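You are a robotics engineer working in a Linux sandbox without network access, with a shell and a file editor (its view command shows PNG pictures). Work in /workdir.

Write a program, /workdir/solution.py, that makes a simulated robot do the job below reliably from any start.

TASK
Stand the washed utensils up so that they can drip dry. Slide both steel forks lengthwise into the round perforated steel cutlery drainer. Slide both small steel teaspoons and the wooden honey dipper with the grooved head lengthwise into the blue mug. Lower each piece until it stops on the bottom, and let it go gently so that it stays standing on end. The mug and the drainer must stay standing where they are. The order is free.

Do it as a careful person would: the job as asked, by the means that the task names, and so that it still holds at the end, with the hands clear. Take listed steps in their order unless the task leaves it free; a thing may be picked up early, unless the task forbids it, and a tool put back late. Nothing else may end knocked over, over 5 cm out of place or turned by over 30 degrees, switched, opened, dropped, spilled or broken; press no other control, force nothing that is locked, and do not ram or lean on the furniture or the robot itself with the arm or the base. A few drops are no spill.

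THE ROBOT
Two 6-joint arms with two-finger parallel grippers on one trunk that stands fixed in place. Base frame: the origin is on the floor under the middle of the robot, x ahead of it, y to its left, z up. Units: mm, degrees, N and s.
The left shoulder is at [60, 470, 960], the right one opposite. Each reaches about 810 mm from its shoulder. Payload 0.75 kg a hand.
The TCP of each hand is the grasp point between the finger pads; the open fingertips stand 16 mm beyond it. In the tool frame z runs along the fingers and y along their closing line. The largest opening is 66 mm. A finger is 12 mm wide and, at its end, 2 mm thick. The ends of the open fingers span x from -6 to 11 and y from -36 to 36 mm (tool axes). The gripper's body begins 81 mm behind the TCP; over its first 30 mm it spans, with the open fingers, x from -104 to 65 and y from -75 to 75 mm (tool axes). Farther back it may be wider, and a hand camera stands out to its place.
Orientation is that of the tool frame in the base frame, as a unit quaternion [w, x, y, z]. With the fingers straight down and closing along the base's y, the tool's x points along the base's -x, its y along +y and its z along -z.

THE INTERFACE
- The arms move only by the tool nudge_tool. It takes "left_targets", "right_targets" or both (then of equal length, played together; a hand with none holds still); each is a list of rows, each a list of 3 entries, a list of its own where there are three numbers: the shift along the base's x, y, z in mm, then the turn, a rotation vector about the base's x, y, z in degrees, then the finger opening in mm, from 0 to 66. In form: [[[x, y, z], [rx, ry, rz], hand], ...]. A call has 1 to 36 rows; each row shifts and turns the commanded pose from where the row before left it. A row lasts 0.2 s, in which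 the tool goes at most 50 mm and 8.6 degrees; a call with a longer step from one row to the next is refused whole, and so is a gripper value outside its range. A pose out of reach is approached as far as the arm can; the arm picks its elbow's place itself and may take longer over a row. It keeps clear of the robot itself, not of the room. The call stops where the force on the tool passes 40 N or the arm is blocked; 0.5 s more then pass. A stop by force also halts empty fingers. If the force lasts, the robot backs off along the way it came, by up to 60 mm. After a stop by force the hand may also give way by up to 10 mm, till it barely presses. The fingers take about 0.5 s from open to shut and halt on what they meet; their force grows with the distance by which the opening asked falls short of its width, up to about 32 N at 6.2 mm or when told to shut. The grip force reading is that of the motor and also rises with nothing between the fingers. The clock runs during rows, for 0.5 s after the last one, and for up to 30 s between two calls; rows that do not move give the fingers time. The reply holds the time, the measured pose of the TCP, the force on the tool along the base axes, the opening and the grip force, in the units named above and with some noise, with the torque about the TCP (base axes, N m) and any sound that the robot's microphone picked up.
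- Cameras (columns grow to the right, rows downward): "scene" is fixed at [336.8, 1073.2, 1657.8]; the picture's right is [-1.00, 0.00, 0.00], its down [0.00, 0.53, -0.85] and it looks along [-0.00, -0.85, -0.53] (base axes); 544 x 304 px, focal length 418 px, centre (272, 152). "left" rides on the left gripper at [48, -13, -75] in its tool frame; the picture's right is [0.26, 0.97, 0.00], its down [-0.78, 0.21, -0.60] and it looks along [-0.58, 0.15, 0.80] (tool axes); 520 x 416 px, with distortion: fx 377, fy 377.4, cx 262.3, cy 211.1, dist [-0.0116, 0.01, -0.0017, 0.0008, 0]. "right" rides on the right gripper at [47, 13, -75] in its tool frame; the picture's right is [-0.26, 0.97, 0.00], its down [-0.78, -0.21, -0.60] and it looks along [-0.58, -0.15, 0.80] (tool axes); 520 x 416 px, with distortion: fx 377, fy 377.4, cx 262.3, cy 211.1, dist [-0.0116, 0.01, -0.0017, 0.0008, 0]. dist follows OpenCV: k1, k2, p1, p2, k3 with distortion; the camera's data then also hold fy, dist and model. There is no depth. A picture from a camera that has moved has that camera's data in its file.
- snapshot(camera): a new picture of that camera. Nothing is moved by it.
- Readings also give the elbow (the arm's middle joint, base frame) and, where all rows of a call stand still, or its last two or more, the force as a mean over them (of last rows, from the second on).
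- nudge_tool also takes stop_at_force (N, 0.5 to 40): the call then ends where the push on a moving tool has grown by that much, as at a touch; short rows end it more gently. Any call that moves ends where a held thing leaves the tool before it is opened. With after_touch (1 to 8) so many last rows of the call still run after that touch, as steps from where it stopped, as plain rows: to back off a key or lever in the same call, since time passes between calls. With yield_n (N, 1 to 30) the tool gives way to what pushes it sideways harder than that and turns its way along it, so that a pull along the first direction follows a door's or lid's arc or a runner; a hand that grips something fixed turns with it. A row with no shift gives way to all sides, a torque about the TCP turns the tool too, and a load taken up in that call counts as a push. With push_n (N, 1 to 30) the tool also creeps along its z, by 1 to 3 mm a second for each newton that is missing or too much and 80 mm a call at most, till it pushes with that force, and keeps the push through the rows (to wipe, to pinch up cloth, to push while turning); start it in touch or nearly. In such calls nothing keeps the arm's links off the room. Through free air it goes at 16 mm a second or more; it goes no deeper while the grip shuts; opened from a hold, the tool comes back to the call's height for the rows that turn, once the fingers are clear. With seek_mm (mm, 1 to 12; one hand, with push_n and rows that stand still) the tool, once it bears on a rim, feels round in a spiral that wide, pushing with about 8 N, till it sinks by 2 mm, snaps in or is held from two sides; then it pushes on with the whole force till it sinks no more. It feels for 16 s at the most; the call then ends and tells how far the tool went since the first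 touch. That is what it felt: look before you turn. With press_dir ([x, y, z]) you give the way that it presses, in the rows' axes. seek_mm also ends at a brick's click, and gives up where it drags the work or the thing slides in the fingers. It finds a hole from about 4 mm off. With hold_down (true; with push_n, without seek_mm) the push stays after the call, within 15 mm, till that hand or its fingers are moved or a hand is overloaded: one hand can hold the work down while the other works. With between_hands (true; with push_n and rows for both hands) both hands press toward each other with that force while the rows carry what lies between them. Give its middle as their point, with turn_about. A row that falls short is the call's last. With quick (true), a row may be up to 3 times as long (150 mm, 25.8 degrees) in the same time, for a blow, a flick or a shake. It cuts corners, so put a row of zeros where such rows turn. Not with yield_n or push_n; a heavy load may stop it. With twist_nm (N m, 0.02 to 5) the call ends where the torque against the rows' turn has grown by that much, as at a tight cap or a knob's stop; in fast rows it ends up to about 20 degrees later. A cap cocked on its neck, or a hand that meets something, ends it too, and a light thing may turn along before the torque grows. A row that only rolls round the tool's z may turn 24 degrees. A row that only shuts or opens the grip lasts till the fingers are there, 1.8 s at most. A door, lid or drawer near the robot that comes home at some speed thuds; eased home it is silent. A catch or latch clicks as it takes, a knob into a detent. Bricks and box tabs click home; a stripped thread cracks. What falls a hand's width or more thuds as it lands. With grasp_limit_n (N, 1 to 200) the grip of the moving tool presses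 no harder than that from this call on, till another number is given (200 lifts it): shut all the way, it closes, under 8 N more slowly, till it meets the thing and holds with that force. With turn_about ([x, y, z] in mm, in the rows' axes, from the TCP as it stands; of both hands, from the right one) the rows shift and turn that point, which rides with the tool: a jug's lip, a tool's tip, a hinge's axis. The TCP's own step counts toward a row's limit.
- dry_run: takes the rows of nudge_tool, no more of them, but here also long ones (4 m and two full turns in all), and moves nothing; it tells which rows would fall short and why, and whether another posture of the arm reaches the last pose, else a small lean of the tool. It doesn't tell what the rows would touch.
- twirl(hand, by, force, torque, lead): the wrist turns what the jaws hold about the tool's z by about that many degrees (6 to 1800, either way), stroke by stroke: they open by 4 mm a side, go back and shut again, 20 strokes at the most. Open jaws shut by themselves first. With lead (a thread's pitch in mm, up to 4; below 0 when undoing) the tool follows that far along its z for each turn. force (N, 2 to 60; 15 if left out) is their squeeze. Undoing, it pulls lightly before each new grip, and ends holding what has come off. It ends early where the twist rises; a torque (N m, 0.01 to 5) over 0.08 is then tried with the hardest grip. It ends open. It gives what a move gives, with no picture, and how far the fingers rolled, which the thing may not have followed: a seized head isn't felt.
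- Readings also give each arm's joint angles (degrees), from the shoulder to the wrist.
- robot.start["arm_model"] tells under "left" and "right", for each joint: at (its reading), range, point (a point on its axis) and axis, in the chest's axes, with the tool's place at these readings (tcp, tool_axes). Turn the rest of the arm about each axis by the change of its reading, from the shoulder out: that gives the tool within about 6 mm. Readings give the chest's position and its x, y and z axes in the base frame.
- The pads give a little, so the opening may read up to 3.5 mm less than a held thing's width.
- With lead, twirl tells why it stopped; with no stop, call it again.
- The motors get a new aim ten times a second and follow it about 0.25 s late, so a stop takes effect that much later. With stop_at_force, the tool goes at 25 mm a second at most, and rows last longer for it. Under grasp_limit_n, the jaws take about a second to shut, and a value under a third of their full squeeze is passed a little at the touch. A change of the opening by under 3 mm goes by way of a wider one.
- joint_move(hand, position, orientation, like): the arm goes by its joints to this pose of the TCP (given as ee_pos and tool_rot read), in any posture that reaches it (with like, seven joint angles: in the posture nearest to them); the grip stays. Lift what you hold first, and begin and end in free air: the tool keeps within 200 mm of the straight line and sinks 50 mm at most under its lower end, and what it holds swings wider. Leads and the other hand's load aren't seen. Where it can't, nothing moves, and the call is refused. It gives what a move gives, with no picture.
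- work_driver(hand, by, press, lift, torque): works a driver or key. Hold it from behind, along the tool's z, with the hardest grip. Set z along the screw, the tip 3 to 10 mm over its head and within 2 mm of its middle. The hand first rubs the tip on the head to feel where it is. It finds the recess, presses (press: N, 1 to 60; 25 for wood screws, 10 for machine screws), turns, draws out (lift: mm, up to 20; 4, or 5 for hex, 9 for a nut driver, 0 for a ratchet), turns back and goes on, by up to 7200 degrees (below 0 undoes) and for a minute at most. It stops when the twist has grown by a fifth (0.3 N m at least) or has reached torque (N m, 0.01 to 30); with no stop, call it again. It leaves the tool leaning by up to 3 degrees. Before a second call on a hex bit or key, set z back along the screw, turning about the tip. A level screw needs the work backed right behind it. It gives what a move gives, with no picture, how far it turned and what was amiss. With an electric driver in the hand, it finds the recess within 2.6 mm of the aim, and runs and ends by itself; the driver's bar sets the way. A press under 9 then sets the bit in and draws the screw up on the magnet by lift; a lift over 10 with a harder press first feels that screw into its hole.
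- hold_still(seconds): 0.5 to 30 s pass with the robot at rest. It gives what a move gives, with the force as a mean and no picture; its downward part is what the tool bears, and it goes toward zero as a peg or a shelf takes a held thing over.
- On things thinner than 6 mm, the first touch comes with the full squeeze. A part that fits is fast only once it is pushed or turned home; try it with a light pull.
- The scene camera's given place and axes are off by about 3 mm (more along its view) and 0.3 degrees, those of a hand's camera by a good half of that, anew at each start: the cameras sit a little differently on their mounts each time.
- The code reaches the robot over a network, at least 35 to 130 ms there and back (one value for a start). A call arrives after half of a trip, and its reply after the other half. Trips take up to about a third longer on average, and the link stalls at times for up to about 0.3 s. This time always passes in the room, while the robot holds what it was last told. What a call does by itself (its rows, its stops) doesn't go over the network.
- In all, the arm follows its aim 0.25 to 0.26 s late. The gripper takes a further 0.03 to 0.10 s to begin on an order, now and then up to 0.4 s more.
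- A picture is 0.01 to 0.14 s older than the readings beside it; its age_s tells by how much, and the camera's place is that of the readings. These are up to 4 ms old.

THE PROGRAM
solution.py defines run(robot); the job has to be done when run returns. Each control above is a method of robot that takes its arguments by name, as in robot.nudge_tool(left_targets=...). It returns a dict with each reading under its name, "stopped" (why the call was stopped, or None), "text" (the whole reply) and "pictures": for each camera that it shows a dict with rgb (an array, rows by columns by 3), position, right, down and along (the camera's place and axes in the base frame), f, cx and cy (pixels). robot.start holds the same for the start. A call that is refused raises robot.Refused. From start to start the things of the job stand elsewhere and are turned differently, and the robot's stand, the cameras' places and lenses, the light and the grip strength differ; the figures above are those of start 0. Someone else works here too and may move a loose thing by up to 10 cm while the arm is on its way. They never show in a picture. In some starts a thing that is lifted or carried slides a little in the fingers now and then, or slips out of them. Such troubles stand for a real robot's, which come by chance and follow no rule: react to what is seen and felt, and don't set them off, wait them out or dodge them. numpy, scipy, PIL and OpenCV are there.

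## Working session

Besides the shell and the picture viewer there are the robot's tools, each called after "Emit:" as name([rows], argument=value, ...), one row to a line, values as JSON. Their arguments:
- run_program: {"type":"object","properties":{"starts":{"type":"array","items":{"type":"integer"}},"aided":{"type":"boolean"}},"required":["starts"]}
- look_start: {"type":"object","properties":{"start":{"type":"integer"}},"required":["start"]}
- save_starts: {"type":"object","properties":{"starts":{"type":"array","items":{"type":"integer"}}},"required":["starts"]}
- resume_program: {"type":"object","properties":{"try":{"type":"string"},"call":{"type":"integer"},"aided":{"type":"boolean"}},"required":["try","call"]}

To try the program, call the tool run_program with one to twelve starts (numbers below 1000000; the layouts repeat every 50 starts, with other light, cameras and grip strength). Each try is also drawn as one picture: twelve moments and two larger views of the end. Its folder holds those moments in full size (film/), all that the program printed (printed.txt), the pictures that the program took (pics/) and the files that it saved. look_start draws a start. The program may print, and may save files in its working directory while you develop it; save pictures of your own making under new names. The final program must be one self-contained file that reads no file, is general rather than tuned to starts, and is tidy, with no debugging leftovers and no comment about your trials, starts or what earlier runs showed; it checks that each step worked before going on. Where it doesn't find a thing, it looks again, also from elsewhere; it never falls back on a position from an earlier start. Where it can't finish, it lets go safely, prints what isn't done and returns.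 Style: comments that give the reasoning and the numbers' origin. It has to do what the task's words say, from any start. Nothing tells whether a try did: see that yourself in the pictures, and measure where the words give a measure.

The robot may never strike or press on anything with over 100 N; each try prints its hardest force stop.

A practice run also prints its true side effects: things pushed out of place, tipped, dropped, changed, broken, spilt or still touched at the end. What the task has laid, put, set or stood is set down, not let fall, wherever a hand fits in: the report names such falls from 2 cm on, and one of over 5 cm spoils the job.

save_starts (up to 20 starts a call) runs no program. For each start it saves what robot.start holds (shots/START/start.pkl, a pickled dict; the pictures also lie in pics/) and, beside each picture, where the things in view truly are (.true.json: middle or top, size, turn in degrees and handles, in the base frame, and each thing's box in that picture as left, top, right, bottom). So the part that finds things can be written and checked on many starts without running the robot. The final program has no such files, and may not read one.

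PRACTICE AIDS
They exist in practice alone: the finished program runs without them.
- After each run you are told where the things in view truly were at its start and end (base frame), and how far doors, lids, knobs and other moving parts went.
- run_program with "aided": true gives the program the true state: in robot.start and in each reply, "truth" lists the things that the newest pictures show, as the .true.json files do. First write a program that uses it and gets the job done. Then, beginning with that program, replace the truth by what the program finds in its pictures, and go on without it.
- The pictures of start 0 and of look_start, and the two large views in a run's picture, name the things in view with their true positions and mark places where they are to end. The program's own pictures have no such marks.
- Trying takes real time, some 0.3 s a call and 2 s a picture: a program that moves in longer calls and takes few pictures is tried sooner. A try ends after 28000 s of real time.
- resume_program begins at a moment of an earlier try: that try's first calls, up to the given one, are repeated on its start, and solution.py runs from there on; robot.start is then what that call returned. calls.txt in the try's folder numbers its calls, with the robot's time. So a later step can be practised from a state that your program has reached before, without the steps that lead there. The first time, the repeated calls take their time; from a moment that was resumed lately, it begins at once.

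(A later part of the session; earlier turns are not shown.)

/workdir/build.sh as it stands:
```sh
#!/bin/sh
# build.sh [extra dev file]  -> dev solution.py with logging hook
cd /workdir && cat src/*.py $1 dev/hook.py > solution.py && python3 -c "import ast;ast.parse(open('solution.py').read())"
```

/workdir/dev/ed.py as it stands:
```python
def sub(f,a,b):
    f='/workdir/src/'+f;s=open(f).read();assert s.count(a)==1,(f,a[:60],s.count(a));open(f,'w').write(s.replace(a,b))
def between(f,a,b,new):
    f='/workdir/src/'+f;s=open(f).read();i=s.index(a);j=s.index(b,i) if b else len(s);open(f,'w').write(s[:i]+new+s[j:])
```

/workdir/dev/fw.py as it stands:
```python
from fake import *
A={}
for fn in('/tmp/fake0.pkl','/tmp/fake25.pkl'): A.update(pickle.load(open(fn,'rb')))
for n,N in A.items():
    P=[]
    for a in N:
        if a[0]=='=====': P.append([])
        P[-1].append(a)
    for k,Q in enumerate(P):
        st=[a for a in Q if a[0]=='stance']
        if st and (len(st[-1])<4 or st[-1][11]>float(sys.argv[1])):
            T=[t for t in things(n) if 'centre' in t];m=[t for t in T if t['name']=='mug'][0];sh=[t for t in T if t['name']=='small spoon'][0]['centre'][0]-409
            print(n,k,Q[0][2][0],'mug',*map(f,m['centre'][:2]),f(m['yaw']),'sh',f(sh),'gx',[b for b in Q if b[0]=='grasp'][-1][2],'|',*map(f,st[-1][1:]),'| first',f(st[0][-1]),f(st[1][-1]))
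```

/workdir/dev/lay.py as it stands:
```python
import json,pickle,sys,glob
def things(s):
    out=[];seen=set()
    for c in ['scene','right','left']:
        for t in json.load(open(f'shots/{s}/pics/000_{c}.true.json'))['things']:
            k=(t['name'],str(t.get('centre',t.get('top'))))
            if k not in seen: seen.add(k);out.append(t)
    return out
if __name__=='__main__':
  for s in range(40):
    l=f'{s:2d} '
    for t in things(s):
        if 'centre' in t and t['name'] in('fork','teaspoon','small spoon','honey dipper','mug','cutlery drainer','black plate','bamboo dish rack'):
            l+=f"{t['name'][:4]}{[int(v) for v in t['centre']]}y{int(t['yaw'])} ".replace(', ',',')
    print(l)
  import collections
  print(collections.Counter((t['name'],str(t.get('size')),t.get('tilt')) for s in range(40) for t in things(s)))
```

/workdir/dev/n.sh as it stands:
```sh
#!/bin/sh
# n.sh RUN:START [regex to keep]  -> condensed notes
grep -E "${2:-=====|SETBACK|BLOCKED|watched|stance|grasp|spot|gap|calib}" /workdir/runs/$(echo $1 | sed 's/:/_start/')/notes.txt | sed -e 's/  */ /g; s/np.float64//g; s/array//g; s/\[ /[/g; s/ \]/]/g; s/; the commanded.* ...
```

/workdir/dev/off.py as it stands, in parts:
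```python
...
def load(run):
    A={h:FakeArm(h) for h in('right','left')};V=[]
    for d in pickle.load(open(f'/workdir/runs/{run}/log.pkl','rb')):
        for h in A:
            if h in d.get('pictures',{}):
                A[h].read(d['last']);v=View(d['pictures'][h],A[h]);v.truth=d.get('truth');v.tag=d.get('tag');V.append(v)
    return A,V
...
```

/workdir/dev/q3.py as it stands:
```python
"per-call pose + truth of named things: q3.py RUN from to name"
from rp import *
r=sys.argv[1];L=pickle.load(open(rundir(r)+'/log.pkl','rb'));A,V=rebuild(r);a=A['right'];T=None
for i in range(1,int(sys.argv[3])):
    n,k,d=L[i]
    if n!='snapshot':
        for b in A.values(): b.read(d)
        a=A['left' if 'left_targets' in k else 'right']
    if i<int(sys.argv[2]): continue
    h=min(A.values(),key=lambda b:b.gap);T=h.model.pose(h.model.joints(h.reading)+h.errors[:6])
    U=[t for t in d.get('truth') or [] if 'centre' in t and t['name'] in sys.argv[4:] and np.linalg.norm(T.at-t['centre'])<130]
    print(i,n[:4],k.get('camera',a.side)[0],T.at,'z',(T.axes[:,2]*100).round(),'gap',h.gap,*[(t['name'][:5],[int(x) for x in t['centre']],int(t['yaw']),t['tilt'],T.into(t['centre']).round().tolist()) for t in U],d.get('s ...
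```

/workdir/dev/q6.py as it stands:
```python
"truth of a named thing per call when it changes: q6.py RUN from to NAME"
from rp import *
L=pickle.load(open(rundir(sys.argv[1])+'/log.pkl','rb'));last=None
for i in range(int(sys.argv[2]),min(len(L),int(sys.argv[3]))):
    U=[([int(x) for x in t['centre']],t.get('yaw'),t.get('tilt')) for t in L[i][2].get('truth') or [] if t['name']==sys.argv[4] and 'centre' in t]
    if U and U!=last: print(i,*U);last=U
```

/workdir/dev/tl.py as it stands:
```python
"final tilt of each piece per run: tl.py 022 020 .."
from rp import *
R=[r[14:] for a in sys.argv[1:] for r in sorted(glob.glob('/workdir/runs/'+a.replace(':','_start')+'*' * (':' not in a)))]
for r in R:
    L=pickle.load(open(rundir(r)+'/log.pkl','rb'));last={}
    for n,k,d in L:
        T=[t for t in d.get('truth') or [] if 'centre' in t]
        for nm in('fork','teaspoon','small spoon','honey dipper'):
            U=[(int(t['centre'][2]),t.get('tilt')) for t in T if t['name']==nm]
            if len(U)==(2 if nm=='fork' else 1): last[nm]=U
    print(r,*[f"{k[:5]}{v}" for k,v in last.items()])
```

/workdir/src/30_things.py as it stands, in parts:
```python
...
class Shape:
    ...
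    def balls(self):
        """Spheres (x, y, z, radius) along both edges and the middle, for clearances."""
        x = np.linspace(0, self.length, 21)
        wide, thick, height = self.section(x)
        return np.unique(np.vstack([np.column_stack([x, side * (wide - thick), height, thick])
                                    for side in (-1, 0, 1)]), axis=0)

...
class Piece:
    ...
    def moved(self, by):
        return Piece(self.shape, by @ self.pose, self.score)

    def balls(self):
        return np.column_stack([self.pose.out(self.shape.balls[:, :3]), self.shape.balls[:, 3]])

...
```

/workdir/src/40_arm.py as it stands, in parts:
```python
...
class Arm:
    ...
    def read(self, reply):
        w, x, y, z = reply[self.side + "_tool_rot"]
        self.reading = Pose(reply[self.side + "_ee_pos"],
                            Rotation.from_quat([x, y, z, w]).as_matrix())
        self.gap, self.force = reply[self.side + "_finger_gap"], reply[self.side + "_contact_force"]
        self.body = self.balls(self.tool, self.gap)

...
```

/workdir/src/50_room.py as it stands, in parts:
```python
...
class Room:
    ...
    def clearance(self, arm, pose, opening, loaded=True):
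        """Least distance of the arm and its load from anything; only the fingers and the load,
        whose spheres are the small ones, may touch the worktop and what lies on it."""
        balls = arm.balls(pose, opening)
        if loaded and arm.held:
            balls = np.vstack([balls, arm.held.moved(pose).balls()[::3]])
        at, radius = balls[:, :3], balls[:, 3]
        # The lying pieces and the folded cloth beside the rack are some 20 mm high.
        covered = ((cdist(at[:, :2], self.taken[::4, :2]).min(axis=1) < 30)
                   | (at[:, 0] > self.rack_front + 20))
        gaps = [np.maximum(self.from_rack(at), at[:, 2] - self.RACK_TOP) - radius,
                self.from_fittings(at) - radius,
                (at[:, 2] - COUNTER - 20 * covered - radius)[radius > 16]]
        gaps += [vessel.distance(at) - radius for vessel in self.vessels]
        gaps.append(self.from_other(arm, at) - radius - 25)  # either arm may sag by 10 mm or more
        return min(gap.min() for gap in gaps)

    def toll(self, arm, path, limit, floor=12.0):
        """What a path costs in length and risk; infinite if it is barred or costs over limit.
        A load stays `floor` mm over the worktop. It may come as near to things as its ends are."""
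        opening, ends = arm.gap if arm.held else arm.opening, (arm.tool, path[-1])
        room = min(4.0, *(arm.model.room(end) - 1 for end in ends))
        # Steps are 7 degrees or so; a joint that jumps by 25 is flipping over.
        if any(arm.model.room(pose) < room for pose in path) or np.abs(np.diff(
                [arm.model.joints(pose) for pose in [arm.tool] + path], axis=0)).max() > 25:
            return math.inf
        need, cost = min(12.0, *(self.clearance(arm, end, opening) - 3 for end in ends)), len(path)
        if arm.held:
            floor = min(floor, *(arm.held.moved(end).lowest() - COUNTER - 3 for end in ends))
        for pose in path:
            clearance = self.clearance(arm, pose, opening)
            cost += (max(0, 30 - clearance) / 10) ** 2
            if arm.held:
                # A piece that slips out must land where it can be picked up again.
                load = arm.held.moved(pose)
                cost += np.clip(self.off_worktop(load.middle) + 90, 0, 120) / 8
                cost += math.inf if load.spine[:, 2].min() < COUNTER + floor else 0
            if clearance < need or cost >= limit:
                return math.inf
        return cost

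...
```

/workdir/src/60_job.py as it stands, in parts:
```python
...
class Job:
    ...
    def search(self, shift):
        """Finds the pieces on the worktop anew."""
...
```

```bash
cd /workdir/dev; python3 - <<'E'
from ed import *
sub('50_room.py','arm.held.moved(pose).balls()[::3]]','arm.held.moved(pose).balls()]')
sub('50_room.py','cost += (max(0, 30 - clearance) / 10) ** 2','cost += (max(0, 30 - clearance) / 7) ** 2')
E
cd ..; ./build.sh; cp /tmp/fake0.pkl /tmp/fake0_025.pkl; cp /tmp/fake25.pkl /tmp/fake25_025.pkl; cd dev; (timeout 570 python3 fake.py 0 25 > /tmp/f0.txt 2>&1 & timeout 570 python3 fake.py 25 50 > /tmp/f1.txt 2>&1; wait); grep -v spot /tmp/f0.txt /tmp/f1.txt | tail; tail -1 /tmp/f0.txt;  tail -1 /tmp/f1.txt; ls -la /tmp/fake0.pkl /tmp/fake25.pkl
```

```text
-rw-r--r-- 1 agent agent 338091 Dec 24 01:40 /tmp/fake0.pkl
-rw-r--r-- 1 agent agent 340056 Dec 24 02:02 /tmp/fake25.pkl
```

```bash
cd /workdir/dev; ps aux | grep fake | head; (python3 fake.py 0 25 > /tmp/f0.txt 2>&1 & python3 fake.py 25 50 > /tmp/f1.txt 2>&1; wait); grep -v spot /tmp/f0.txt /tmp/f1.txt | tail; python3 fs.py
```

```text
agent    31737  0.0  0.0   4320  2636 ?        S    02:12   0:00 grep fake
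Still running in the background as job /tmp/bash_jobs.1000/3d9aa5ca3088 (pid 31734).
```

```bash
cat /tmp/bash_jobs.1000/3d9aa5ca3088/stdout; cd /workdir/dev; python3 fw.py | cut -c1-200 | head -30
```

```text
agent    31737  0.0  0.0   4320  2636 ?        S    02:12   0:00 grep fake
0 lean[9,9,12,12,12] wall[26,26,33,35,35] apart[468,475,479,508,511] clear[4,11,14,14,20] room[15,18,29,38,44] cost[1,1,2,3,9] gx[20,20,20,28,28] yaw[0,20,40,80,80] rcost[19,41,56,77,120] steep[2,2,3,3,3] off[-138,-126,-100,-82,-60] nw[2,2,2,2,2] hid[0,0,8,17,33]
1 lean[9,9,9,9,19] wall[21,24,26,29,33] apart[1,5,8,12,14] clear[4,9,17,19,20] room[12,16,23,35,45] cost[1,1,3,4,11] gx[20,20,20,28,28] yaw[0,0,0,60,240] rcost[19,20,24,38,222] steep[2,2,2,3,4] off[-174,-155,-115,-102,-60] nw[2,2,2,2,2] hid[0,0,8,17,17]
2 lean[9,9,12,15,15] wall[6,7,11,12,14] apart[459,465,484,496,501] clear[6,9,13,14,15] room[9,11,22,30,40] cost[0,0,0,3,6] gx[14,14,14,14,14] yaw[0,0,0,60,100] rcost[19,30,46,67,90] steep[1,1,2,2,4] off[-118,-98,-65,-42,-4] nw[2,2,2,2,2] hid[0,0,0,0,0]
3 lean[9,12,15,15,15] wall[6,7,7,9,10] apart[3,5,7,8,11] clear[6,9,15,18,18] room[9,16,24,39,45] cost[1,1,3,5,8] gx[14,14,14,14,20] yaw[0,0,0,120,240] rcost[19,19,32,76,282] steep[0,0,1,2,2] off[-114,-92,-72,-22,16] nw[2,2,2,2,2] hid[0,0,0,0,0]
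4 lean[9,9,9,9,12] wall[6,6,7,7,10] apart[-1,1,4,7,8] clear[4,9,12,18,23] room[6,16,28,42,50] cost[1,1,2,7,9] gx[22,22,22,30,30] yaw[0,0,0,260,260] rcost[17,20,24,105,190] steep[0,0,1,1,2] off[-134,-107,-54,-26,-16] nw[2,2,2,2,2] hid[0,0,0,0,8]
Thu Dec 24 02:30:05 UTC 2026Traceback (most recent call last):
  File "/workdir/dev/fw.py", line 11, in <module>
    if st and (len(st[-1])<4 or st[-1][11]>float(sys.argv[1])):
                                                 ~~~~~~~~^^^
IndexError: list index out of range
```

```bash
cd /workdir/dev; python3 - <<'E'
import pickle,numpy as np
A={}
for f in('/tmp/fake0.pkl','/tmp/fake25.pkl'): A.update(pickle.load(open(f,'rb')))
def f(x): return '%.2g'%x if isinstance(x,float) and abs(x)<10 else '%d'%x if isinstance(x,float) else str(np.int32(x)).replace('\n','') if isinstance(x,(np.ndarray,list)) else str(x)
for n,N in A.items():
    P=[]
    for a in N:
        if a[0]=='=====': P.append([])
        P[-1].append(a)
    for k,Q in enumerate(P):
        st=[a for a in Q if a[0]=='stance'];a=st[-1]
        b=[b for b in Q if b[0]=='raising' and b[1]==a[1]][0]
        if b[6]>140 or a[11]>7.5:
            print(n,k,'chosen',a[1],' | '.join(' '.join(map(f,x[1:])) for x in Q if x[0] in('stance','raising') and type(x[1]) is int))
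E
```

```text
7 0 chosen 1.0 -1 12 150 0 9 [-19   6   0] 26 508 3.7 23 10 | -1 240 -40 1 [ 50 195 -18] 364 | 1 72 210 0 9 [  4 -20   0] 26 478 3.7 30 9.6 | 1 -80 -40 1 [ 0 97 -9] 75
7 4 chosen 1.0 -1 12 90 0 9 [-2 12  0] 6.6 4.1 17 43 3.2 | -1 none | 1 108 0 -8 9 [ 0 13  0] 6.8 3.9 3.8 48 8.5 | 1 0 0 1 [-50  79  -4] 19
14 1 chosen 1.0 -1 0 150 -8 9 [-14  15   0] 24 10 3.7 37 9.8 | -1 220 -40 2 [  0 195 -18] 146 | 1 48 150 -8 9 [-21   0   0] 24 7.1 3.7 19 10 | 1 0 0 1 [ 0 97 -9] 23
15 4 chosen 1.0 -1 -12 90 0 9 [ 2 12  0] 6.6 -0.19 4.2 20 11 | -1 none | 1 108 240 8 9 [13  1  0] 6.3 0.89 4.6 27 10 | 1 0 0 1 [-50  79  -4] 25
28 1 chosen 1.0 -1 12 150 -8 9 [-17  12   0] 24 9 3.7 23 10 | -1 260 -40 1 [ 6 97 -9] 262 | 1 48 150 -16 9 [-21   5   0] 20 9.6 3.7 25 10 | 1 0 0 1 [56 97 -9] 20
29 1 chosen 1.0 -1 12 150 -8 9 [-17  12   0] 24 9.9 3.7 27 9.9 | -1 240 -40 1 [ 50 195 -18] 189 | 1 48 150 -8 9 [-21   0   0] 24 7.1 3.7 22 10 | 1 0 0 1 [ 0 97 -9] 26
30 1 chosen 1.0 -1 12 150 -16 9 [-14  17   0] 20 10 3.7 20 10 | -1 260 -40 1 [  0 195 -18] 227 | 1 48 150 0 9 [-19  -6   0] 26 0.62 3.7 28 12 | 1 -20 0 1 [ 0 97 -9] 28
33 3 chosen -1.0 -1 12 60 16 15 [-5  8  0] 5.5 5.6 8.5 22 7.7 | -1 -220 40 2 [90  0  0] 281 | 1 -96 300 -8 19 [3 5 0] 16 3.1 2.3 35 17 | 1 0 0 1 [90  0  0] 45
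34 4 chosen -1.0 -1 0 120 0 9 [-6 11  0] 6.5 8.1 12 20 2.2 | -1 200 -40 2 [90  0  0] 190 | 1 72 30 8 9 [-6 11  0] 6.8 7.2 4.3 6.4 8.2 | 1 0 0 1 [ 0 79 -4] 19
35 3 chosen 1.0 -1 -36 60 0 15 [6 2 0] 8.3 3.2 4.9 12 9.4 | -1 -240 40 1 [0 0 0] 464 | 1 -84 240 -16 9 [-8 12  0] 5.6 6.2 5.8 20 9 | 1 0 -40 1 [  0 -70  -1] 33
47 1 chosen -1.0 -1 12 180 -8 9 [-22   1   0] 26 9.7 16 29 2.6 | -1 240 -40 2 [ 50 195 -18] 221 | 1 48 150 -8 9 [-21   0   0] 24 7.1 3.7 18 10 | 1 0 0 1 [ 0 97 -9] 26
47 4 chosen -1.0 -1 24 90 0 9 [-5 12  0] 6.6 6 15 37 2.4 | -1 260 -40 1 [ 50 157  -9] 144 | 1 72 30 0 9 [-2 12  0] 7 4.5 4.8 15 6.7 | 1 0 0 1 [  0 157  -9] 24
```

Emit:
run_program(starts=[9,43,82,81,94,99,51,53], aided=true)

```text
start 9: the program ran to its end; ended at 749 s after 377 calls; force stops 0; side effects: none; picture: runs/026_start9/film.png
truly, at the start (base frame, mm): fork middle [295.0, -330.0, 911.0], turned -90.0 degrees; fork middle [355.0, -330.0, 911.0], turned -90.0 degrees; teaspoon middle [288.0, 191.0, 907.0], turned -93.0 degrees; mug top [305.0, -163.0, 907.0], turned 2.0 degrees; small spoon middle [359.0, 184.0, 902.0], turned 0.0 degrees; honey dipper middle [419.0, -278.0, 909.0], turned 0.0 degrees; dish cloth middle [567.0, -364.0, 910.0], its own corners [[466.0, -320.0, 903.0], [474.0, -417.0, 912.0], [664.0, -380.0, 919.0], [662.0, -334.0, 903.0]], 39% lying open; mug middle [323.0, -162.0, 947.0], turned 2.0 degrees; cutlery drainer middle [560.0, -229.0, 967.0], turned -72.0 degrees; nylon fork middle [650.0, -214.0, 998.0], turned -21.0 degrees; drinking glass middle [505.0, -103.0, 1034.0], turned -89.0 degrees; sponge middle [705.0, -314.0, 962.0]; white soup plate middle [516.0, -695.0, 845.0], turned -90.0 degrees; deep nylon spoon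 middle [687.0, -198.0, 1021.0], turned -61.0 degrees; tap spout middle [649.0, -706.0, 1189.0], turned to 0.0 degrees (shut -15.0, open 50.0); drinking glass middle [573.0, -91.0, 1034.0], turned -69.0 degrees
truly, at the end (base frame, mm): fork middle [576.0, -272.0, 1000.0], turned 108.0 degrees; fork middle [518.0, -244.0, 1000.0], turned 24.0 degrees; teaspoon middle [323.0, -144.0, 975.0], turned -125.0 degrees; mug top [305.0, -163.0, 907.0], turned 2.0 degrees; small spoon middle [302.0, -192.0, 974.0], turned -2.0 degrees; honey dipper middle [276.0, -164.0, 984.0], turned -33.0 degrees; mug middle [323.0, -162.0, 947.0], turned 2.0 degrees; dish cloth middle [567.0, -364.0, 910.0], its own corners [[466.0, -320.0, 903.0], [474.0, -417.0, 912.0], [664.0, -380.0, 919.0], [662.0, -334.0, 903.0]], 39% lying open; cutlery drainer middle [560.0, -229.0, 967.0], turned -72.0 degrees; drinking glass middle [505.0, -103.0, 1034.0], turned -89.0 degrees; black plate middle [469.0, -29.0, 1168.0], turned -80.0 degrees; nylon fork middle [650.0, -214.0, 998.0], turned -21.0 degrees; drinking glass middle [573.0, -91.0, 1034.0], turned -69.0 degrees
truly, parts that move: tap spout turns from -15 (shut) to 50 (open) degrees: 0 at the start, 0 to 0 on the way, 0 at the end
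All five pieces were stood up.

start 43: the program ran to its end; ended at 756 s after 373 calls; force stops 0; side effects: none; picture: runs/026_start43/film.png
truly, at the start (base frame, mm): fork middle [345.0, -230.0, 911.0], turned -90.0 degrees; fork middle [398.0, -203.0, 911.0], turned -87.0 degrees; teaspoon middle [329.0, 199.0, 907.0], turned 83.0 degrees; small spoon middle [409.0, 284.0, 902.0], turned 0.0 degrees; honey dipper middle [469.0, -178.0, 909.0], turned 0.0 degrees; mug middle [341.0, -28.0, 947.0], turned -95.0 degrees; black plate middle [519.0, 71.0, 1168.0], turned -80.0 degrees; drinking glass middle [555.0, -3.0, 1034.0], turned -89.0 degrees; cutlery drainer middle [610.0, -129.0, 967.0], turned -72.0 degrees; dish cloth middle [617.0, -264.0, 910.0], its own corners [[516.0, -220.0, 903.0], [524.0, -317.0, 912.0], [714.0, -280.0, 919.0], [712.0, -234.0, 903.0]], 39% lying open; drinking glass middle [591.0, 163.0, 1034.0], turned -10.0 degrees; deep bowl middle [620.0, 88.0, 1158.0], turned -77.0 degrees; drinking glass middle [623.0, 9.0, 1034.0], turned -69.0 degrees; nylon fork middle [700.0, -114.0, 998.0], turned -21.0 degrees; bamboo dish rack middle [651.0, 94.0, 1021.0], turned -80.0 degrees; flowered plate middle [667.0, 97.0, 1183.0], turned -77.0 degrees
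truly, at the end (base frame, mm): fork middle [616.0, -175.0, 1001.0], turned 98.0 degrees; fork middle [570.0, -140.0, 999.0], turned 24.0 degrees; teaspoon middle [344.0, -37.0, 974.0], turned 91.0 degrees; mug top [343.0, -10.0, 907.0], turned -95.0 degrees; small spoon middle [365.0, -23.0, 973.0], turned 29.0 degrees; honey dipper middle [315.0, -15.0, 984.0], turned -27.0 degrees; black plate middle [519.0, 71.0, 1168.0], turned -80.0 degrees; drinking glass middle [591.0, 163.0, 1034.0], turned -10.0 degrees; deep bowl middle [620.0, 88.0, 1158.0], turned -77.0 degrees; mug middle [341.0, -28.0, 947.0], turned -95.0 degrees; dish cloth middle [617.0, -264.0, 910.0], its own corners [[516.0, -220.0, 903.0], [524.0, -317.0, 912.0], [714.0, -280.0, 919.0], [712.0, -234.0, 903.0]], 39% lying open
truly, parts that move: tap spout turns from -15 (shut) to 50 (open) degrees: 0 at the start, 0 to 0 on the way, 0 at the end
A fork was set down in the drainer, but does not show plainly there.
All five pieces were stood up.

start 82: the program ran to its end; ended at 804 s after 411 calls; force stops 0; side effects: none; picture: runs/026_start82/film.png
truly, at the start (base frame, mm): fork middle [286.0, -188.0, 911.0], turned -87.0 degrees; fork middle [347.0, -174.0, 911.0], turned -86.0 degrees; teaspoon middle [295.0, 202.0, 907.0], turned 81.0 degrees; mug top [293.0, 51.0, 907.0], turned -2.0 degrees; small spoon middle [359.0, 284.0, 902.0], turned 0.0 degrees; honey dipper middle [419.0, -178.0, 909.0], turned 0.0 degrees; mug middle [311.0, 50.0, 947.0], turned -2.0 degrees; black plate middle [469.0, 71.0, 1168.0], turned -80.0 degrees; drinking glass middle [505.0, -3.0, 1034.0], turned -89.0 degrees; drinking glass middle [541.0, 163.0, 1034.0],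 turned -10.0 degrees; cutlery drainer middle [560.0, -129.0, 967.0], turned -72.0 degrees; deep bowl middle [570.0, 88.0, 1158.0], turned -77.0 degrees; drinking glass middle [573.0, 9.0, 1034.0], turned -69.0 degrees; bamboo dish rack middle [601.0, 94.0, 1021.0], turned -80.0 degrees; dish cloth middle [567.0, -264.0, 910.0], its own corners [[466.0, -220.0, 903.0], [474.0, -318.0, 912.0], [664.0, -280.0, 919.0], [662.0, -234.0, 903.0]], 39% lying open; nylon fork middle [650.0, -114.0, 998.0], turned -21.0 degrees
truly, at the end (base frame, mm): fork middle [571.0, -171.0, 999.0], turned 103.0 degrees; fork middle [517.0, -139.0, 1000.0], turned 33.0 degrees; teaspoon middle [292.0, 31.0, 970.0], turned 65.0 degrees; mug top [293.0, 51.0, 907.0], turned -2.0 degrees; small spoon middle [281.0, 26.0, 973.0], turned -19.0 degrees; honey dipper middle [305.0, 77.0, 985.0], turned -89.0 degrees; black plate middle [469.0, 71.0, 1168.0], turned -80.0 degrees; drinking glass middle [541.0, 163.0, 1034.0], turned -10.0 degrees; mug middle [311.0, 50.0, 947.0], turned -2.0 degrees; deep bowl middle [570.0, 88.0, 1158.0], turned -77.0 degrees; dish cloth middle [567.0, -264.0, 910.0], its own corners [[466.0, -220.0, 903.0], [474.0, -318.0, 912.0], [664.0, -280.0, 919.0], [662.0, -234.0, 903.0]], 39% lying open; flowered plate middle [617.0, 97.0, 1183.0], turned -77.0 degrees; grey-rimmed plate middle [645.0, 106.0, 1158.0], turned -78.0 degrees; bamboo dish rack middle [601.0, 94.0, 1021.0], turned -80.0 degrees; drinking glass middle [505.0, -3.0, 1034.0], turned -89.0 degrees; cutlery drainer middle [560.0, -129.0, 967.0], turned -72.0 degrees
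truly, parts that move: tap spout turns from -15 (shut) to 50 (open) degrees: 0 at the start, 0 to 0 on the way, 0 at the end
A fork was set down in the drainer, but does not show plainly there.
A teaspoon was set down in the mug, but does not show plainly there.
All five pieces were stood up.

start 81: the program ran to its end; ended at 843 s after 405 calls; force stops 0; side effects: none; picture: runs/026_start81/film.png
truly, at the start (base frame, mm): fork middle [395.0, -330.0, 911.0], turned -90.0 degrees; cutlery drainer top [660.0, -228.0, 903.0], turned -90.0 degrees; fork middle [455.0, -330.0, 911.0], turned -90.0 degrees; teaspoon middle [380.0, 133.0, 907.0], turned -86.0 degrees; small spoon middle [459.0, 184.0, 902.0], turned 0.0 degrees; honey dipper middle [519.0, -278.0, 909.0], turned 0.0 degrees; mug middle [430.0, -135.0, 947.0], turned 0.0 degrees; black plate middle [569.0, -29.0, 1168.0], turned -80.0 degrees; drinking glass middle [605.0, -103.0, 1034.0], turned -89.0 degrees; drinking glass middle [641.0, 63.0, 1034.0], turned -10.0 degrees; deep bowl middle [670.0, -12.0, 1158.0], turned -77.0 degrees; drinking glass middle [673.0, -91.0, 1034.0], turned -69.0 degrees; cutlery drainer middle [660.0, -229.0, 967.0], turned -72.0 degrees; bamboo dish rack middle [701.0, -6.0, 1021.0], turned -80.0 degrees; dish cloth middle [667.0, -364.0, 910.0], its own corners [[566.0, -320.0, 903.0], [574.0, -417.0, 912.0], [764.0, -380.0, 919.0], [762.0, -334.0, 903.0]], 39% lying open; flowered plate middle [717.0, -3.0, 1183.0], turned -77.0 degrees
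truly, at the end (base frame, mm): fork middle [659.0, -273.0, 1000.0], turned 68.0 degrees; fork middle [623.0, -254.0, 1000.0], turned 35.0 degrees; teaspoon middle [435.0, -147.0, 974.0], turned 124.0 degrees; small spoon middle [389.0, -145.0, 974.0], turned 17.0 degrees; honey dipper middle [404.0, -163.0, 985.0], turned 18.0 degrees; mug middle [429.0, -135.0, 947.0], turned 1.0 degrees
A teaspoon was set down in the mug, but does not show plainly there.
All five pieces were stood up.

start 94: the program ran to its end; ended at 808 s after 404 calls; force stops 0; side effects: none; picture: runs/026_start94/film.png
truly, at the start (base frame, mm): fork middle [295.0, -280.0, 911.0], turned -90.0 degrees; fork middle [355.0, -280.0, 911.0], turned -90.0 degrees; teaspoon middle [311.0, 97.0, 907.0], turned 15.0 degrees; small spoon middle [359.0, 234.0, 902.0], turned 0.0 degrees; honey dipper middle [419.0, -228.0, 909.0], turned 0.0 degrees; black plate middle [469.0, 21.0, 1168.0], turned -80.0 degrees; mug middle [289.0, -89.0, 947.0], turned -82.0 degrees; drinking glass middle [505.0, -53.0, 1034.0], turned -89.0 degrees; drinking glass middle [541.0, 113.0, 1034.0], turned -10.0 degrees; cutlery drainer middle [560.0, -179.0, 967.0], turned -72.0 degrees; deep bowl middle [570.0, 38.0, 1158.0], turned -77.0 degrees; dish cloth middle [567.0, -314.0, 910.0], its own corners [[466.0, -270.0, 903.0], [474.0, -368.0, 912.0], [664.0, -330.0, 919.0], [662.0, -284.0, 903.0]], 39% lying open; drinking glass middle [573.0, -41.0, 1034.0], turned -69.0 degrees; bamboo dish rack middle [601.0, 44.0, 1021.0], turned -80.0 degrees; nylon fork middle [649.0, -164.0, 998.0], turned -21.0 degrees; flowered plate middle [617.0, 47.0, 1183.0], turned -77.0 degrees
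truly, at the end (base frame, mm): fork middle [574.0, -223.0, 1000.0], turned 113.0 degrees; cutlery drainer top [560.0, -178.0, 903.0], turned -90.0 degrees; fork middle [519.0, -195.0, 1000.0], turned 25.0 degrees; teaspoon middle [313.0, -85.0, 975.0], turned 149.0 degrees; mug top [286.0, -71.0, 907.0], turned -82.0 degrees; small spoon middle [282.0, -97.0, 973.0], turned 17.0 degrees; honey dipper middle [276.0, -43.0, 986.0], turned -52.0 degrees; black plate middle [469.0, 21.0, 1168.0], turned -80.0 degrees; dish cloth middle [567.0, -314.0, 910.0], its own corners [[466.0, -270.0, 903.0], [474.0, -368.0, 912.0], [664.0, -330.0, 919.0], [662.0, -284.0, 903.0]], 39% lying open; mug middle [289.0, -89.0, 947.0], turned -82.0 degrees; deep bowl middle [570.0, 38.0, 1158.0], turned -77.0 degrees; cutlery drainer middle [560.0, -179.0, 967.0], turned -72.0 degrees; drinking glass middle [505.0, -53.0, 1034.0], turned -89.0 degrees; flowered plate middle [617.0, 47.0, 1183.0], turned -77.0 degrees
truly, parts that move: tap spout turns from -15 (shut) to 50 (open) degrees: 0 at the start, 0 to 0 on the way, 0 at the end; pan cupboard door turns from 0 (shut) to 92 (open) degrees: 0 at the start, 0 to 0 on the way, 0 at the end
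A fork was set down in the drainer, but does not show plainly there.
All five pieces were stood up.

start 99: the program ran to its end; ended at 1054 s after 532 calls; force stops 0; side effects: black fork was pushed out of place; picture: runs/026_start99/film.png
truly, at the start (base frame, mm): fork middle [288.0, -305.0, 911.0], turned 91.0 degrees; fork middle [351.0, -236.0, 911.0], turned -82.0 degrees; teaspoon middle [305.0, 97.0, 907.0], turned 150.0 degrees; small spoon middle [359.0, 234.0, 902.0], turned 0.0 degrees; honey dipper middle [419.0, -228.0, 909.0], turned 0.0 degrees; mug middle [311.0, -59.0, 947.0], turned 96.0 degrees; black plate middle [469.0, 21.0, 1168.0], turned -80.0 degrees; drinking glass middle [505.0, -53.0, 1034.0], turned -89.0 degrees; drinking glass middle [541.0, 113.0, 1034.0], turned -10.0 degrees; deep bowl middle [570.0, 38.0, 1158.0], turned -77.0 degrees; drinking glass middle [573.0, -41.0, 1034.0], turned -69.0 degrees; bamboo dish rack middle [601.0, 44.0, 1021.0], turned -80.0 degrees; flowered plate middle [617.0, 47.0, 1183.0], turned -77.0 degrees; cutlery drainer middle [560.0, -179.0, 967.0], turned -72.0 degrees; grey-rimmed plate middle [645.0, 56.0, 1158.0], turned -78.0 degrees; drinking glass middle [642.0, -29.0, 1034.0], turned -51.0 degrees
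truly, at the end (base frame, mm): fork middle [570.0, -177.0, 983.0], turned 178.0 degrees; cutlery drainer top [560.0, -178.0, 903.0], turned -90.0 degrees; fork middle [565.0, -224.0, 1000.0], turned 95.0 degrees; teaspoon middle [336.0, -94.0, 974.0], turned 130.0 degrees; mug top [313.0, -78.0, 907.0], turned 95.0 degrees; small spoon middle [313.0, -103.0, 971.0], turned 4.0 degrees; honey dipper middle [330.0, -55.0, 985.0], turned 4.0 degrees; black plate middle [469.0, 21.0, 1168.0], turned -80.0 degrees; dish cloth middle [567.0, -314.0, 910.0], its own corners [[466.0, -270.0, 903.0], [474.0, -368.0, 912.0], [664.0, -330.0, 919.0], [662.0, -284.0, 903.0]], 39% lying open; cutlery drainer middle [560.0, -179.0, 967.0], turned -72.0 degrees; mug middle [311.0, -60.0, 947.0], turned 95.0 degrees; deep bowl middle [570.0, 38.0, 1158.0], turned -77.0 degrees; drinking glass middle [505.0, -53.0, 1034.0], turned -89.0 degrees; tap spout middle [649.0, -656.0, 1189.0], turned to 0.0 degrees (shut -15.0, open 50.0); flowered plate middle [617.0, 47.0, 1183.0], turned -77.0 degrees
truly, parts that move: tap spout turns from -15 (shut) to 50 (open) degrees: 0 at the start, 0 to 0 on the way, 0 at the end
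Setback: the right arm was stopped: stopped in row 2 (right hand): the held thing left the tool; the commanded pose is now the measured one.
Setback: the honey dipper is no longer where it was seen.
A fork was set down in the drainer, but does not show plainly there.
A teaspoon was set down in the mug, but does not show plainly there.
All five pieces were stood up.

start 51: the program ran to its end; ended at 784 s after 375 calls; force stops 0; side effects: none; picture: runs/026_start51/film.png
truly, at the start (base frame, mm): fork middle [345.0, -280.0, 911.0], turned -90.0 degrees; fork middle [405.0, -280.0, 911.0], turned -90.0 degrees; teaspoon middle [328.0, 158.0, 907.0], turned -74.0 degrees; small spoon middle [409.0, 234.0, 902.0], turned 0.0 degrees; honey dipper middle [469.0, -228.0, 909.0], turned 0.0 degrees; mug middle [350.0, -25.0, 947.0], turned 90.0 degrees; black plate middle [519.0, 21.0, 1168.0], turned -80.0 degrees; drinking glass middle [555.0, -53.0, 1034.0], turned -89.0 degrees; drinking glass middle [591.0, 113.0, 1034.0], turned -10.0 degrees; cutlery drainer middle [610.0, -179.0, 967.0], turned -72.0 degrees; deep bowl middle [620.0, 38.0, 1158.0], turned -77.0 degrees; dish cloth middle [617.0, -314.0, 910.0], its own corners [[516.0, -270.0, 903.0], [524.0, -367.0, 912.0], [714.0, -330.0, 919.0], [712.0, -284.0, 903.0]], 39% lying open; drinking glass middle [623.0, -41.0, 1034.0], turned -69.0 degrees; bamboo dish rack middle [651.0, 44.0, 1021.0], turned -80.0 degrees; utensil pot middle [709.0, -138.0, 963.0], turned -90.0 degrees
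truly, at the end (base frame, mm): fork middle [614.0, -222.0, 999.0], turned 97.0 degrees; fork middle [565.0, -184.0, 1000.0], turned 18.0 degrees; teaspoon middle [373.0, -61.0, 975.0], turned 145.0 degrees; mug top [350.0, -43.0, 907.0], turned 90.0 degrees; small spoon middle [332.0, -60.0, 974.0], turned 20.0 degrees; honey dipper middle [338.0, -17.0, 984.0], turned -115.0 degrees; black plate middle [519.0, 21.0, 1168.0], turned -80.0 degrees; drinking glass middle [591.0, 113.0, 1034.0], turned -10.0 degrees; dish cloth middle [617.0, -314.0, 910.0], its own corners [[516.0, -270.0, 903.0], [524.0, -367.0, 912.0], [714.0, -330.0, 919.0], [712.0, -284.0, 903.0]], 39% lying open; mug middle [350.0, -25.0, 947.0], turned 90.0 degrees; cutlery drainer middle [610.0, -179.0, 967.0], turned -72.0 degrees
truly, parts that move: tap spout turns from -15 (shut) to 50 (open) degrees: 0 at the start, 0 to 0 on the way, 0 at the end
A fork was set down in the drainer, but does not show plainly there.
All five pieces were stood up.

start 53: the program ran to its end; ended at 758 s after 380 calls; force stops 0; side effects: none; picture: runs/026_start53/film.png
truly, at the start (base frame, mm): fork middle [289.0, -219.0, 911.0], turned -104.0 degrees; fork middle [360.0, -253.0, 912.0], turned 96.0 degrees; teaspoon middle [283.0, 245.0, 907.0], turned 75.0 degrees; mug top [285.0, 87.0, 907.0], turned 7.0 degrees; small spoon middle [359.0, 284.0, 902.0], turned 0.0 degrees; honey dipper middle [419.0, -178.0, 909.0], turned 0.0 degrees; mug middle [303.0, 89.0, 947.0], turned 7.0 degrees; black plate middle [469.0, 71.0, 1168.0], turned -80.0 degrees; drinking glass middle [505.0, -3.0, 1034.0], turned -89.0 degrees; drinking glass middle [541.0, 163.0, 1034.0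], turned -10.0 degrees; deep bowl middle [570.0, 88.0, 1158.0], turned -77.0 degrees; drinking glass middle [573.0, 9.0, 1034.0], turned -69.0 degrees; cutlery drainer middle [560.0, -129.0, 967.0], turned -72.0 degrees; bamboo dish rack middle [601.0, 94.0, 1021.0], turned -80.0 degrees; flowered plate middle [617.0, 97.0, 1183.0], turned -77.0 degrees; dish cloth middle [567.0, -264.0, 910.0], its own corners [[466.0, -220.0, 903.0], [474.0, -318.0, 912.0], [664.0, -280.0, 919.0], [662.0, -234.0, 903.0]], 39% lying open
truly, at the end (base frame, mm): fork middle [570.0, -172.0, 1000.0], turned 98.0 degrees; fork middle [514.0, -119.0, 1001.0], turned 0.0 degrees; teaspoon middle [284.0, 61.0, 974.0], turned 84.0 degrees; mug top [285.0, 87.0, 907.0], turned 7.0 degrees; small spoon middle [291.0, 76.0, 963.0], turned 4.0 degrees; black plate middle [469.0, 71.0, 1168.0], turned -80.0 degrees; mug middle [303.0, 89.0, 947.0], turned 7.0 degrees; deep bowl middle [570.0, 88.0, 1158.0], turned -77.0 degrees; dish cloth middle [567.0, -264.0, 910.0], its own corners [[466.0, -220.0, 903.0], [474.0, -318.0, 912.0], [664.0, -280.0, 919.0], [662.0, -234.0, 903.0]], 39% lying open; tap spout middle [649.0, -606.0, 1189.0], turned to 0.0 degrees (shut -15.0, open 50.0); flowered plate middle [617.0, 97.0, 1183.0], turned -77.0 degrees; bamboo dish rack middle [601.0, 94.0, 1021.0], turned -80.0 degrees; drinking glass middle [505.0, -3.0, 1034.0], turned -89.0 degrees; cutlery drainer middle [560.0, -129.0, 967.0], turned -72.0 degrees; white soup plate middle [516.0, -595.0, 845.0], turned -90.0 degrees
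truly, parts that move: tap spout turns from -15 (shut) to 50 (open) degrees: 0 at the start, 0 to 0 on the way, 0 at the end
A fork was set down in the drainer, but does not show plainly there.
A teaspoon was set down in the mug, but does not show plainly there.
All five pieces were stood up.
```

```bash
cd /workdir/dev; cp -r ../src /tmp/src_026; ./n.sh 026:99 . 170 | sed -n 7,40p; python3 ev.py 026_start99 | head -8; python3 q3.py 026:99 57 90 fork "cutlery drainer" | grep -v "snap\|nudg l" | cut -c1-200
```

```text
[41] looked right [-63.7 4.2 223.9] 0.19
[43] looked right [5.4 -69.3 236.1] 0.19
[45] looked right [43.9 -113.9 158.7] 0.19
[45] fits [558.2 -181.9 1030.3] 0.54 [557. -179.3 1027.5] 0.41 [556.4 -183.3 1035.9] 0.38
[45] inspected drainer [558.2 -181.9 1030.3] None []
[45] grasp fork 20 0 0 84.95 0.0
[47] refit 0.36 [-0.5 3.4 0.]
[49] refit 0.29 [0.1 0.4 0.]
[55] sink [12. 9. 7.1 4.9 2.4 2.3] [-0.4 -2. 2.3] 2.81
[59] gap 10.8 10.76
[59] stance -1 0 180 0 9 [-22.3 0. 0.] 29.05 513.56 12.42 42.39 4.25
[59] raising -1 60 0 1 [50. 0. 0.] 54.39
[59] stance 1 84 210 0 9 [8.5 -19. 0.] 26.35 474.91 14.72 27.5 3.29
[59] raising 1 -120 40 1 [90.3 -97.5 -8.8] 280.6
[60] stance -1.0 0 180 0 9 [-22.3 0. 0.] 29.05 513.56 12.42 42.39 3.69
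[64] looked left [-258.4 173.7 113.6] 0.33
[68] looked left [-403.3 137.4 52.1] 0.08
[72] fits [558.8 -178.7 1034.5] 0.48 [558.7 -178.6 1034.5] 0.48 [564.5 -180.1 1031.7] 0.35
[72] fits [562.2 -181.8 1031.2] 0.37 [565.3 -184.6 1028.4] 0.36 [559.8 -182.3 1030.] 0.31
[72] fits [558.7 -178.5 1034.5] 0.54 [559.8 -178.8 1034.1] 0.54 [569.3 -180.7 1030.6] 0.46
[72] fits [4.7 -3.2 2.7 3.3 0.] 0.23 [3.8 -2.8 2.3 3.4 0.] 0.22 [2.8 -2.9 2.7 3.8 0.] 0.21
[72] watched 2 [4.7 -3.2 0.] 0.23 [-3.4 -0. 10.3]
[72] stance -1.0 0 180 0 12 [-15.3 0. 0.] 35.26 508.19 13.85 43.3 2.65
[74] down 172 [-0.7 -0.1 1.8]
[75] down 154 [0.2 1.1 -0.5]
[76] down 140 [-0.6 -1.5 0.3]
[77] down 128 [-0.8 -1.4 0.4]
[78] down 112 [0.1 1.5 -0.1]
[79] down 45 [0.6 -2.1 1.1]
[80] down 25 [-1.2 -2.1 -0.8]
[81] down 12 [-0.6 0.6 0.4]
[87] SETBACK the right arm was stopped: stopped in row 2 (right hand): the held thing left the tool 0.0
[91] looked right [-44.3 -52.3 238.2] 0.06
[93] looked right [3.7 -136.8 201.3] 0.06
026_start99
   87 181.1 stopped in row 2 (right hand): the held thing left the tool; the commanded pose is now the measured one
   87 181.1 MOVED nylon fork 17 [ 666. -161.  996.] 19.0 19 hands [189, 658]
   88 182.6 MOVED nylon fork 5 [ 666. -157.  993.] 21.0 24 hands [191, 656]
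   148 290.6 MOVED fork 30 [ 352. -236.  941.] -83.0 2 hands [7, 635]
   149 292.4 MOVED fork 46 [ 388. -264.  942.] -83.0 2 hands [6, 664]
   150 294.0 MOVED fork 20 [ 385. -263.  922.] -84.0 1 hands [6, 670]
   152 296.1 MOVED fork 5 [ 385. -262.  917.] -84.0 1 hands [6, 671]
57 nudg r [ 284.  -382.6  917.4] z [   1.   -0. -100.] gap 29.6 ('fork', [288, -305, 911], 91, 0, [-78.0, -4.0, 6.0]) 
58 nudg r [ 283.8 -382.6  917.5] z [   1.   -0. -100.] gap 30.0 ('fork', [288, -305, 911], 91, 0, [-78.0, -4.0, 6.0]) 
59 nudg r [ 282.6 -382.2  917.6] z [   0.   -0. -100.] gap 10.8 ('fork', [285, -305, 911], 91, 0, [-77.0, -3.0, 6.0]) 
60 nudg r [ 345.3 -207.  1114.6] z [ 88. -48.  -5.] gap 10.4 ('fork', [355, -213, 1038], -89, 91, [-76.0, -1.0, 15.0]) 
61 nudg r [ 499.  -177.9 1257.6] z [97.  1. 23.] gap 10.4 ('fork', [530, -177, 1187], -3, 106, [-76.0, -1.0, 14.0]) 
65 nudg r [ 478.1 -183.8 1270.5] z [97. -0. 24.] gap 10.4 ('fork', [510, -183, 1200], -3, 107, [-76.0, -1.0, 14.0]) 
69 nudg r [ 496.7 -181.6 1260.1] z [97. -1. 25.] gap 10.4 ('fork', [529, -181, 1190], -2, 108, [-76.0, -0.0, 14.0]) 
73 nudg r [ 488.4 -179.4 1262.7] z [97.  0. 24.] gap 10.4 ('fork', [520, -178, 1192], -3, 107, [-76.0, -1.0, 14.0]) 
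74 nudg r [ 487.7 -179.  1243.5] z [97.  0. 25.] gap 10.4 ('fork', [520, -178, 1174], -2, 107, [-75.0, -1.0, 14.0]) 
75 nudg r [ 489.  -178.5 1223.4] z [97.  0. 24.] gap 10.4 ('fork', [521, -177, 1153], -2, 107, [-76.0, -1.0, 14.0]) 
76 nudg r [ 488.7 -179.4 1210.3] z [97. -0. 24.] gap 10.4 ('fork', [521, -179, 1140], -4, 107, [-76.0, -1.0, 14.0]) 
77 nudg r [ 488.5 -179.7 1198.4] z [97.  0. 24.] gap 10.4 ('fork', [521, -179, 1128], -3, 107, [-76.0, -1.0, 15.0]) 
78 nudg r [ 488.4 -178.6 1181.6] z [97. -0. 25.] gap 10.4 ('fork', [521, -178, 1112], -1, 107, [-75.0, -0.0, 14.0]) 
79 nudg r [ 489.5 -179.7 1116. ] z [97. -0. 24.] gap 10.4 ('fork', [522, -180, 1046], -4, 107, [-76.0, -0.0, 15.0]) 
80 nudg r [ 488.5 -179.9 1094.3] z [97. -0. 24.] gap 10.4 ('fork', [521, -180, 1024], -4, 107, [-76.0, -0.0, 15.0]) 
81 nudg r [ 488.  -178.5 1082.2] z [97. -0. 24.] gap 10.4 ('fork', [521, -178, 1012], -2, 107, [-76.0, -0.0, 15.0]) 
82 nudg r [ 488.1 -178.  1078.8] z [97.  0. 24.] gap 10.4 ('fork', [521, -177, 1009], -2, 107, [-76.0, -1.0, 15.0]) 
83 nudg r [ 488.4 -178.1 1076.4] z [97.  0. 24.] gap 10.4 ('fork', [521, -177, 1006], -2, 107, [-76.0, -1.0, 14.0]) 
84 nudg r [ 488.3 -178.  1075. ] z [97.  0. 24.] gap 10.4 ('fork', [521, -177, 1005], -2, 107, [-76.0, -1.0, 15.0]) ('cutle', [560, -179, 967], -72, 0, [-122.0, 2.0, 43.0]) 
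85 nudg r [ 488.5 -177.4 1072.2] z [97.  0. 24.] gap 10.4 ('fork', [521, -177, 1002], -2, 107, [-76.0, 0.0, 15.0]) ('cutle', [560, -179, 967], -72, 0, [-119.0, 2.0, 44.0]) 
86 nudg r [ 488.4 -177.8 1070.6] z [97.  0. 24.] gap 10.4 ('fork', [521, -177, 1001], -2, 107, [-75.0, -1.0, 15.0]) ('cutle', [560, -179, 967], -72, 0, [-118.0, 2.0, 45.0]) 
87 nudg r [ 488.  -177.8 1067.8] z [97.  0. 24.] gap 0.0 ('fork', [585, -178, 990], -180, 66, [-99.0, 1.0, 75.0]) ('cutle', [561, -179, 967], -72, 0, [-116.0, 2.0, 46.0]) stopped in row 2 (right hand)
88 nudg r [ 488.  -177.8 1067.8] z [97.  0. 24.] gap 24.0 ('fork', [570, -177, 983], 178, 58, [-102.0, -0.0, 59.0]) ('cutle', [561, -179, 967], -72, 0, [-116.0, 2.0, 46.0]) 
89 nudg r [ 488.  -177.8 1067.8] z [97.  0. 24.] gap 24.0 ('fork', [570, -177, 983], 178, 58, [-102.0, -0.0, 59.0]) ('cutle', [561, -179, 967], -72, 0, [-116.0, 2.0, 46.0]) 
```

```bash
cd /workdir/dev; python3 ev.py 026_start53; python3 tl.py 026; python3 q6.py 026:53 330 381 "honey dipper" | tail -5
```

```text
026_start53
   334 653.7 in hand honey dipper [-54.8   3.5  10.6] -> [-50.7   2.7   7.3] gap 10.6
026_start43 fork[(1001, 106), (999, 111)] teasp[(974, 75)] small[(973, 161)] honey[(984, 163)]
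026_start51 fork[(999, 110), (1000, 108)] teasp[(975, 78)] small[(974, 164)] honey[(984, 165)]
026_start53 fork[(1000, 109), (1001, 104)] teasp[(974, 76)] small[(963, 144)] honey[(985, 168)]
026_start81 fork[(1000, 109), (1000, 108)] teasp[(974, 76)] small[(974, 162)] honey[(985, 167)]
026_start82 fork[(999, 111), (1000, 109)] teasp[(970, 73)] small[(973, 162)] honey[(985, 166)]
026_start9 fork[(1000, 107), (1000, 107)] teasp[(975, 87)] small[(974, 164)] honey[(984, 165)]
026_start94 fork[(1000, 107), (1000, 108)] teasp[(975, 80)] small[(973, 162)] honey[(986, 171)]
026_start99 fork[(983, 58), (1000, 108)] teasp[(974, 76)] small[(971, 157)] honey[(985, 167)]
330 ([260, 89, 986], -51.0, 171)
331 ([260, 89, 985], -51.0, 171)
334 ([256, 87, 985], -51.0, 168)
```

```bash
cd /workdir/dev; cat > sl2.py <<'E'
"per carried piece: true shift in the hand between grip and watch, gap change, watcher result, outcome"
import pickle,glob,re,numpy as np,sys
from scipy.spatial.transform import Rotation as R
np.set_printoptions(precision=1,suppress=True,linewidth=200)
rows=[]
for d in sorted(sum((glob.glob('../runs/'+g) for g in sys.argv[1:]),[])):
    try: L=pickle.load(open(d+'/log.pkl','rb'))
    except Exception: continue
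    N=open(d+'/notes.txt').read()
    for blk in N.split('=====')[1:]:
        name,h=re.match(r' (.*?) (right|left)',blk).groups()
        g=re.findall(r'\[(\d+)\] gap',blk);w=re.search(r'\[(\d+)\] watched \d \[(.*?)\] (\S+) \[(.*?)\]',blk)
        if not g or not w: continue
        def inh(i):
            for j in range(i,i+12):
                x=L[j][2]
                if L[j][0]=='snapshot': continue
                q=x[h+'_tool_rot'];M=R.from_quat([*q[1:],q[0]]).as_matrix()
                C=[(np.array(t['centre'])-x[h+'_ee_pos'])@M for t in x['truth'] if 'centre' in t and t['name'] in ((name,'small spoon') if name=='teaspoon' else (name,))]
                C=[c for c in C if abs(c[1])<15 and np.linalg.norm(c)<100]
                if C: return C[0],x[h+'_finger_gap'],x[h+'_gripper_force']
            return np.full(3,np.nan),np.nan,np.nan
        a,ga,F=inh(int(g[-1]));b,gb,_=inh(int(w[1])-3)
        rows.append((name,d[8:],int(w[1]),b-a,ga,gb-ga,F,np.array(w[4].split(),float),np.array(w[2].split(),float)[:2],w[3],'SETBACK' in blk))
pickle.dump(rows,open('/tmp/sl2.pkl','wb'))
for nm in('fork','teaspoon','honey dipper'):
    Q=[r for r in rows if r[0]==nm]
    ok=[r for r in Q if not(np.linalg.norm(r[3])>4.5 or r[-1])]
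    print(nm,len(Q),'plain: dgap',np.nanpercentile([r[5] for r in ok],[0,5,50,100]),'tip z',np.percentile([r[7][2] for r in ok],[0,5,50,95,100]))
    for r in Q:
        if np.linalg.norm(r[3])>4.5 or r[-1]: print('  ',r[1],r[2],r[3],'gap %.1f %+.1f F %.0f'%r[4:7],'tip',r[7],'aside',r[8],r[9],r[10])
E
python3 sl2.py '019_*' '02[0-35-9]_*'
```

```text
Traceback (most recent call last):
  File "/workdir/dev/sl2.py", line 24, in <module>
    rows.append((name,d[8:],int(w[1]),b-a,ga,gb-ga,F,np.array(w[4].split(),float),np.array(w[2].split(),float)[:2],w[3],'SETBACK' in blk))
                                                                                  ~~~~~~~~^^^^^^^^^^^^^^^^^^^^
ValueError: could not convert string to float: ']'
```

```bash
cd /workdir/dev; python3 sl2.py '02[0-35-9]_*' | cut -c1-150
```

```text
Traceback (most recent call last):
  File "/workdir/dev/sl2.py", line 11, in <module>
    name,h=re.match(r' (.*?) (right|left)',blk).groups()
           ^^^^^^^^^^^^^^^^^^^^^^^^^^^^^^^^^^^^^^^^^^^
AttributeError: 'NoneType' object has no attribute 'groups'
```

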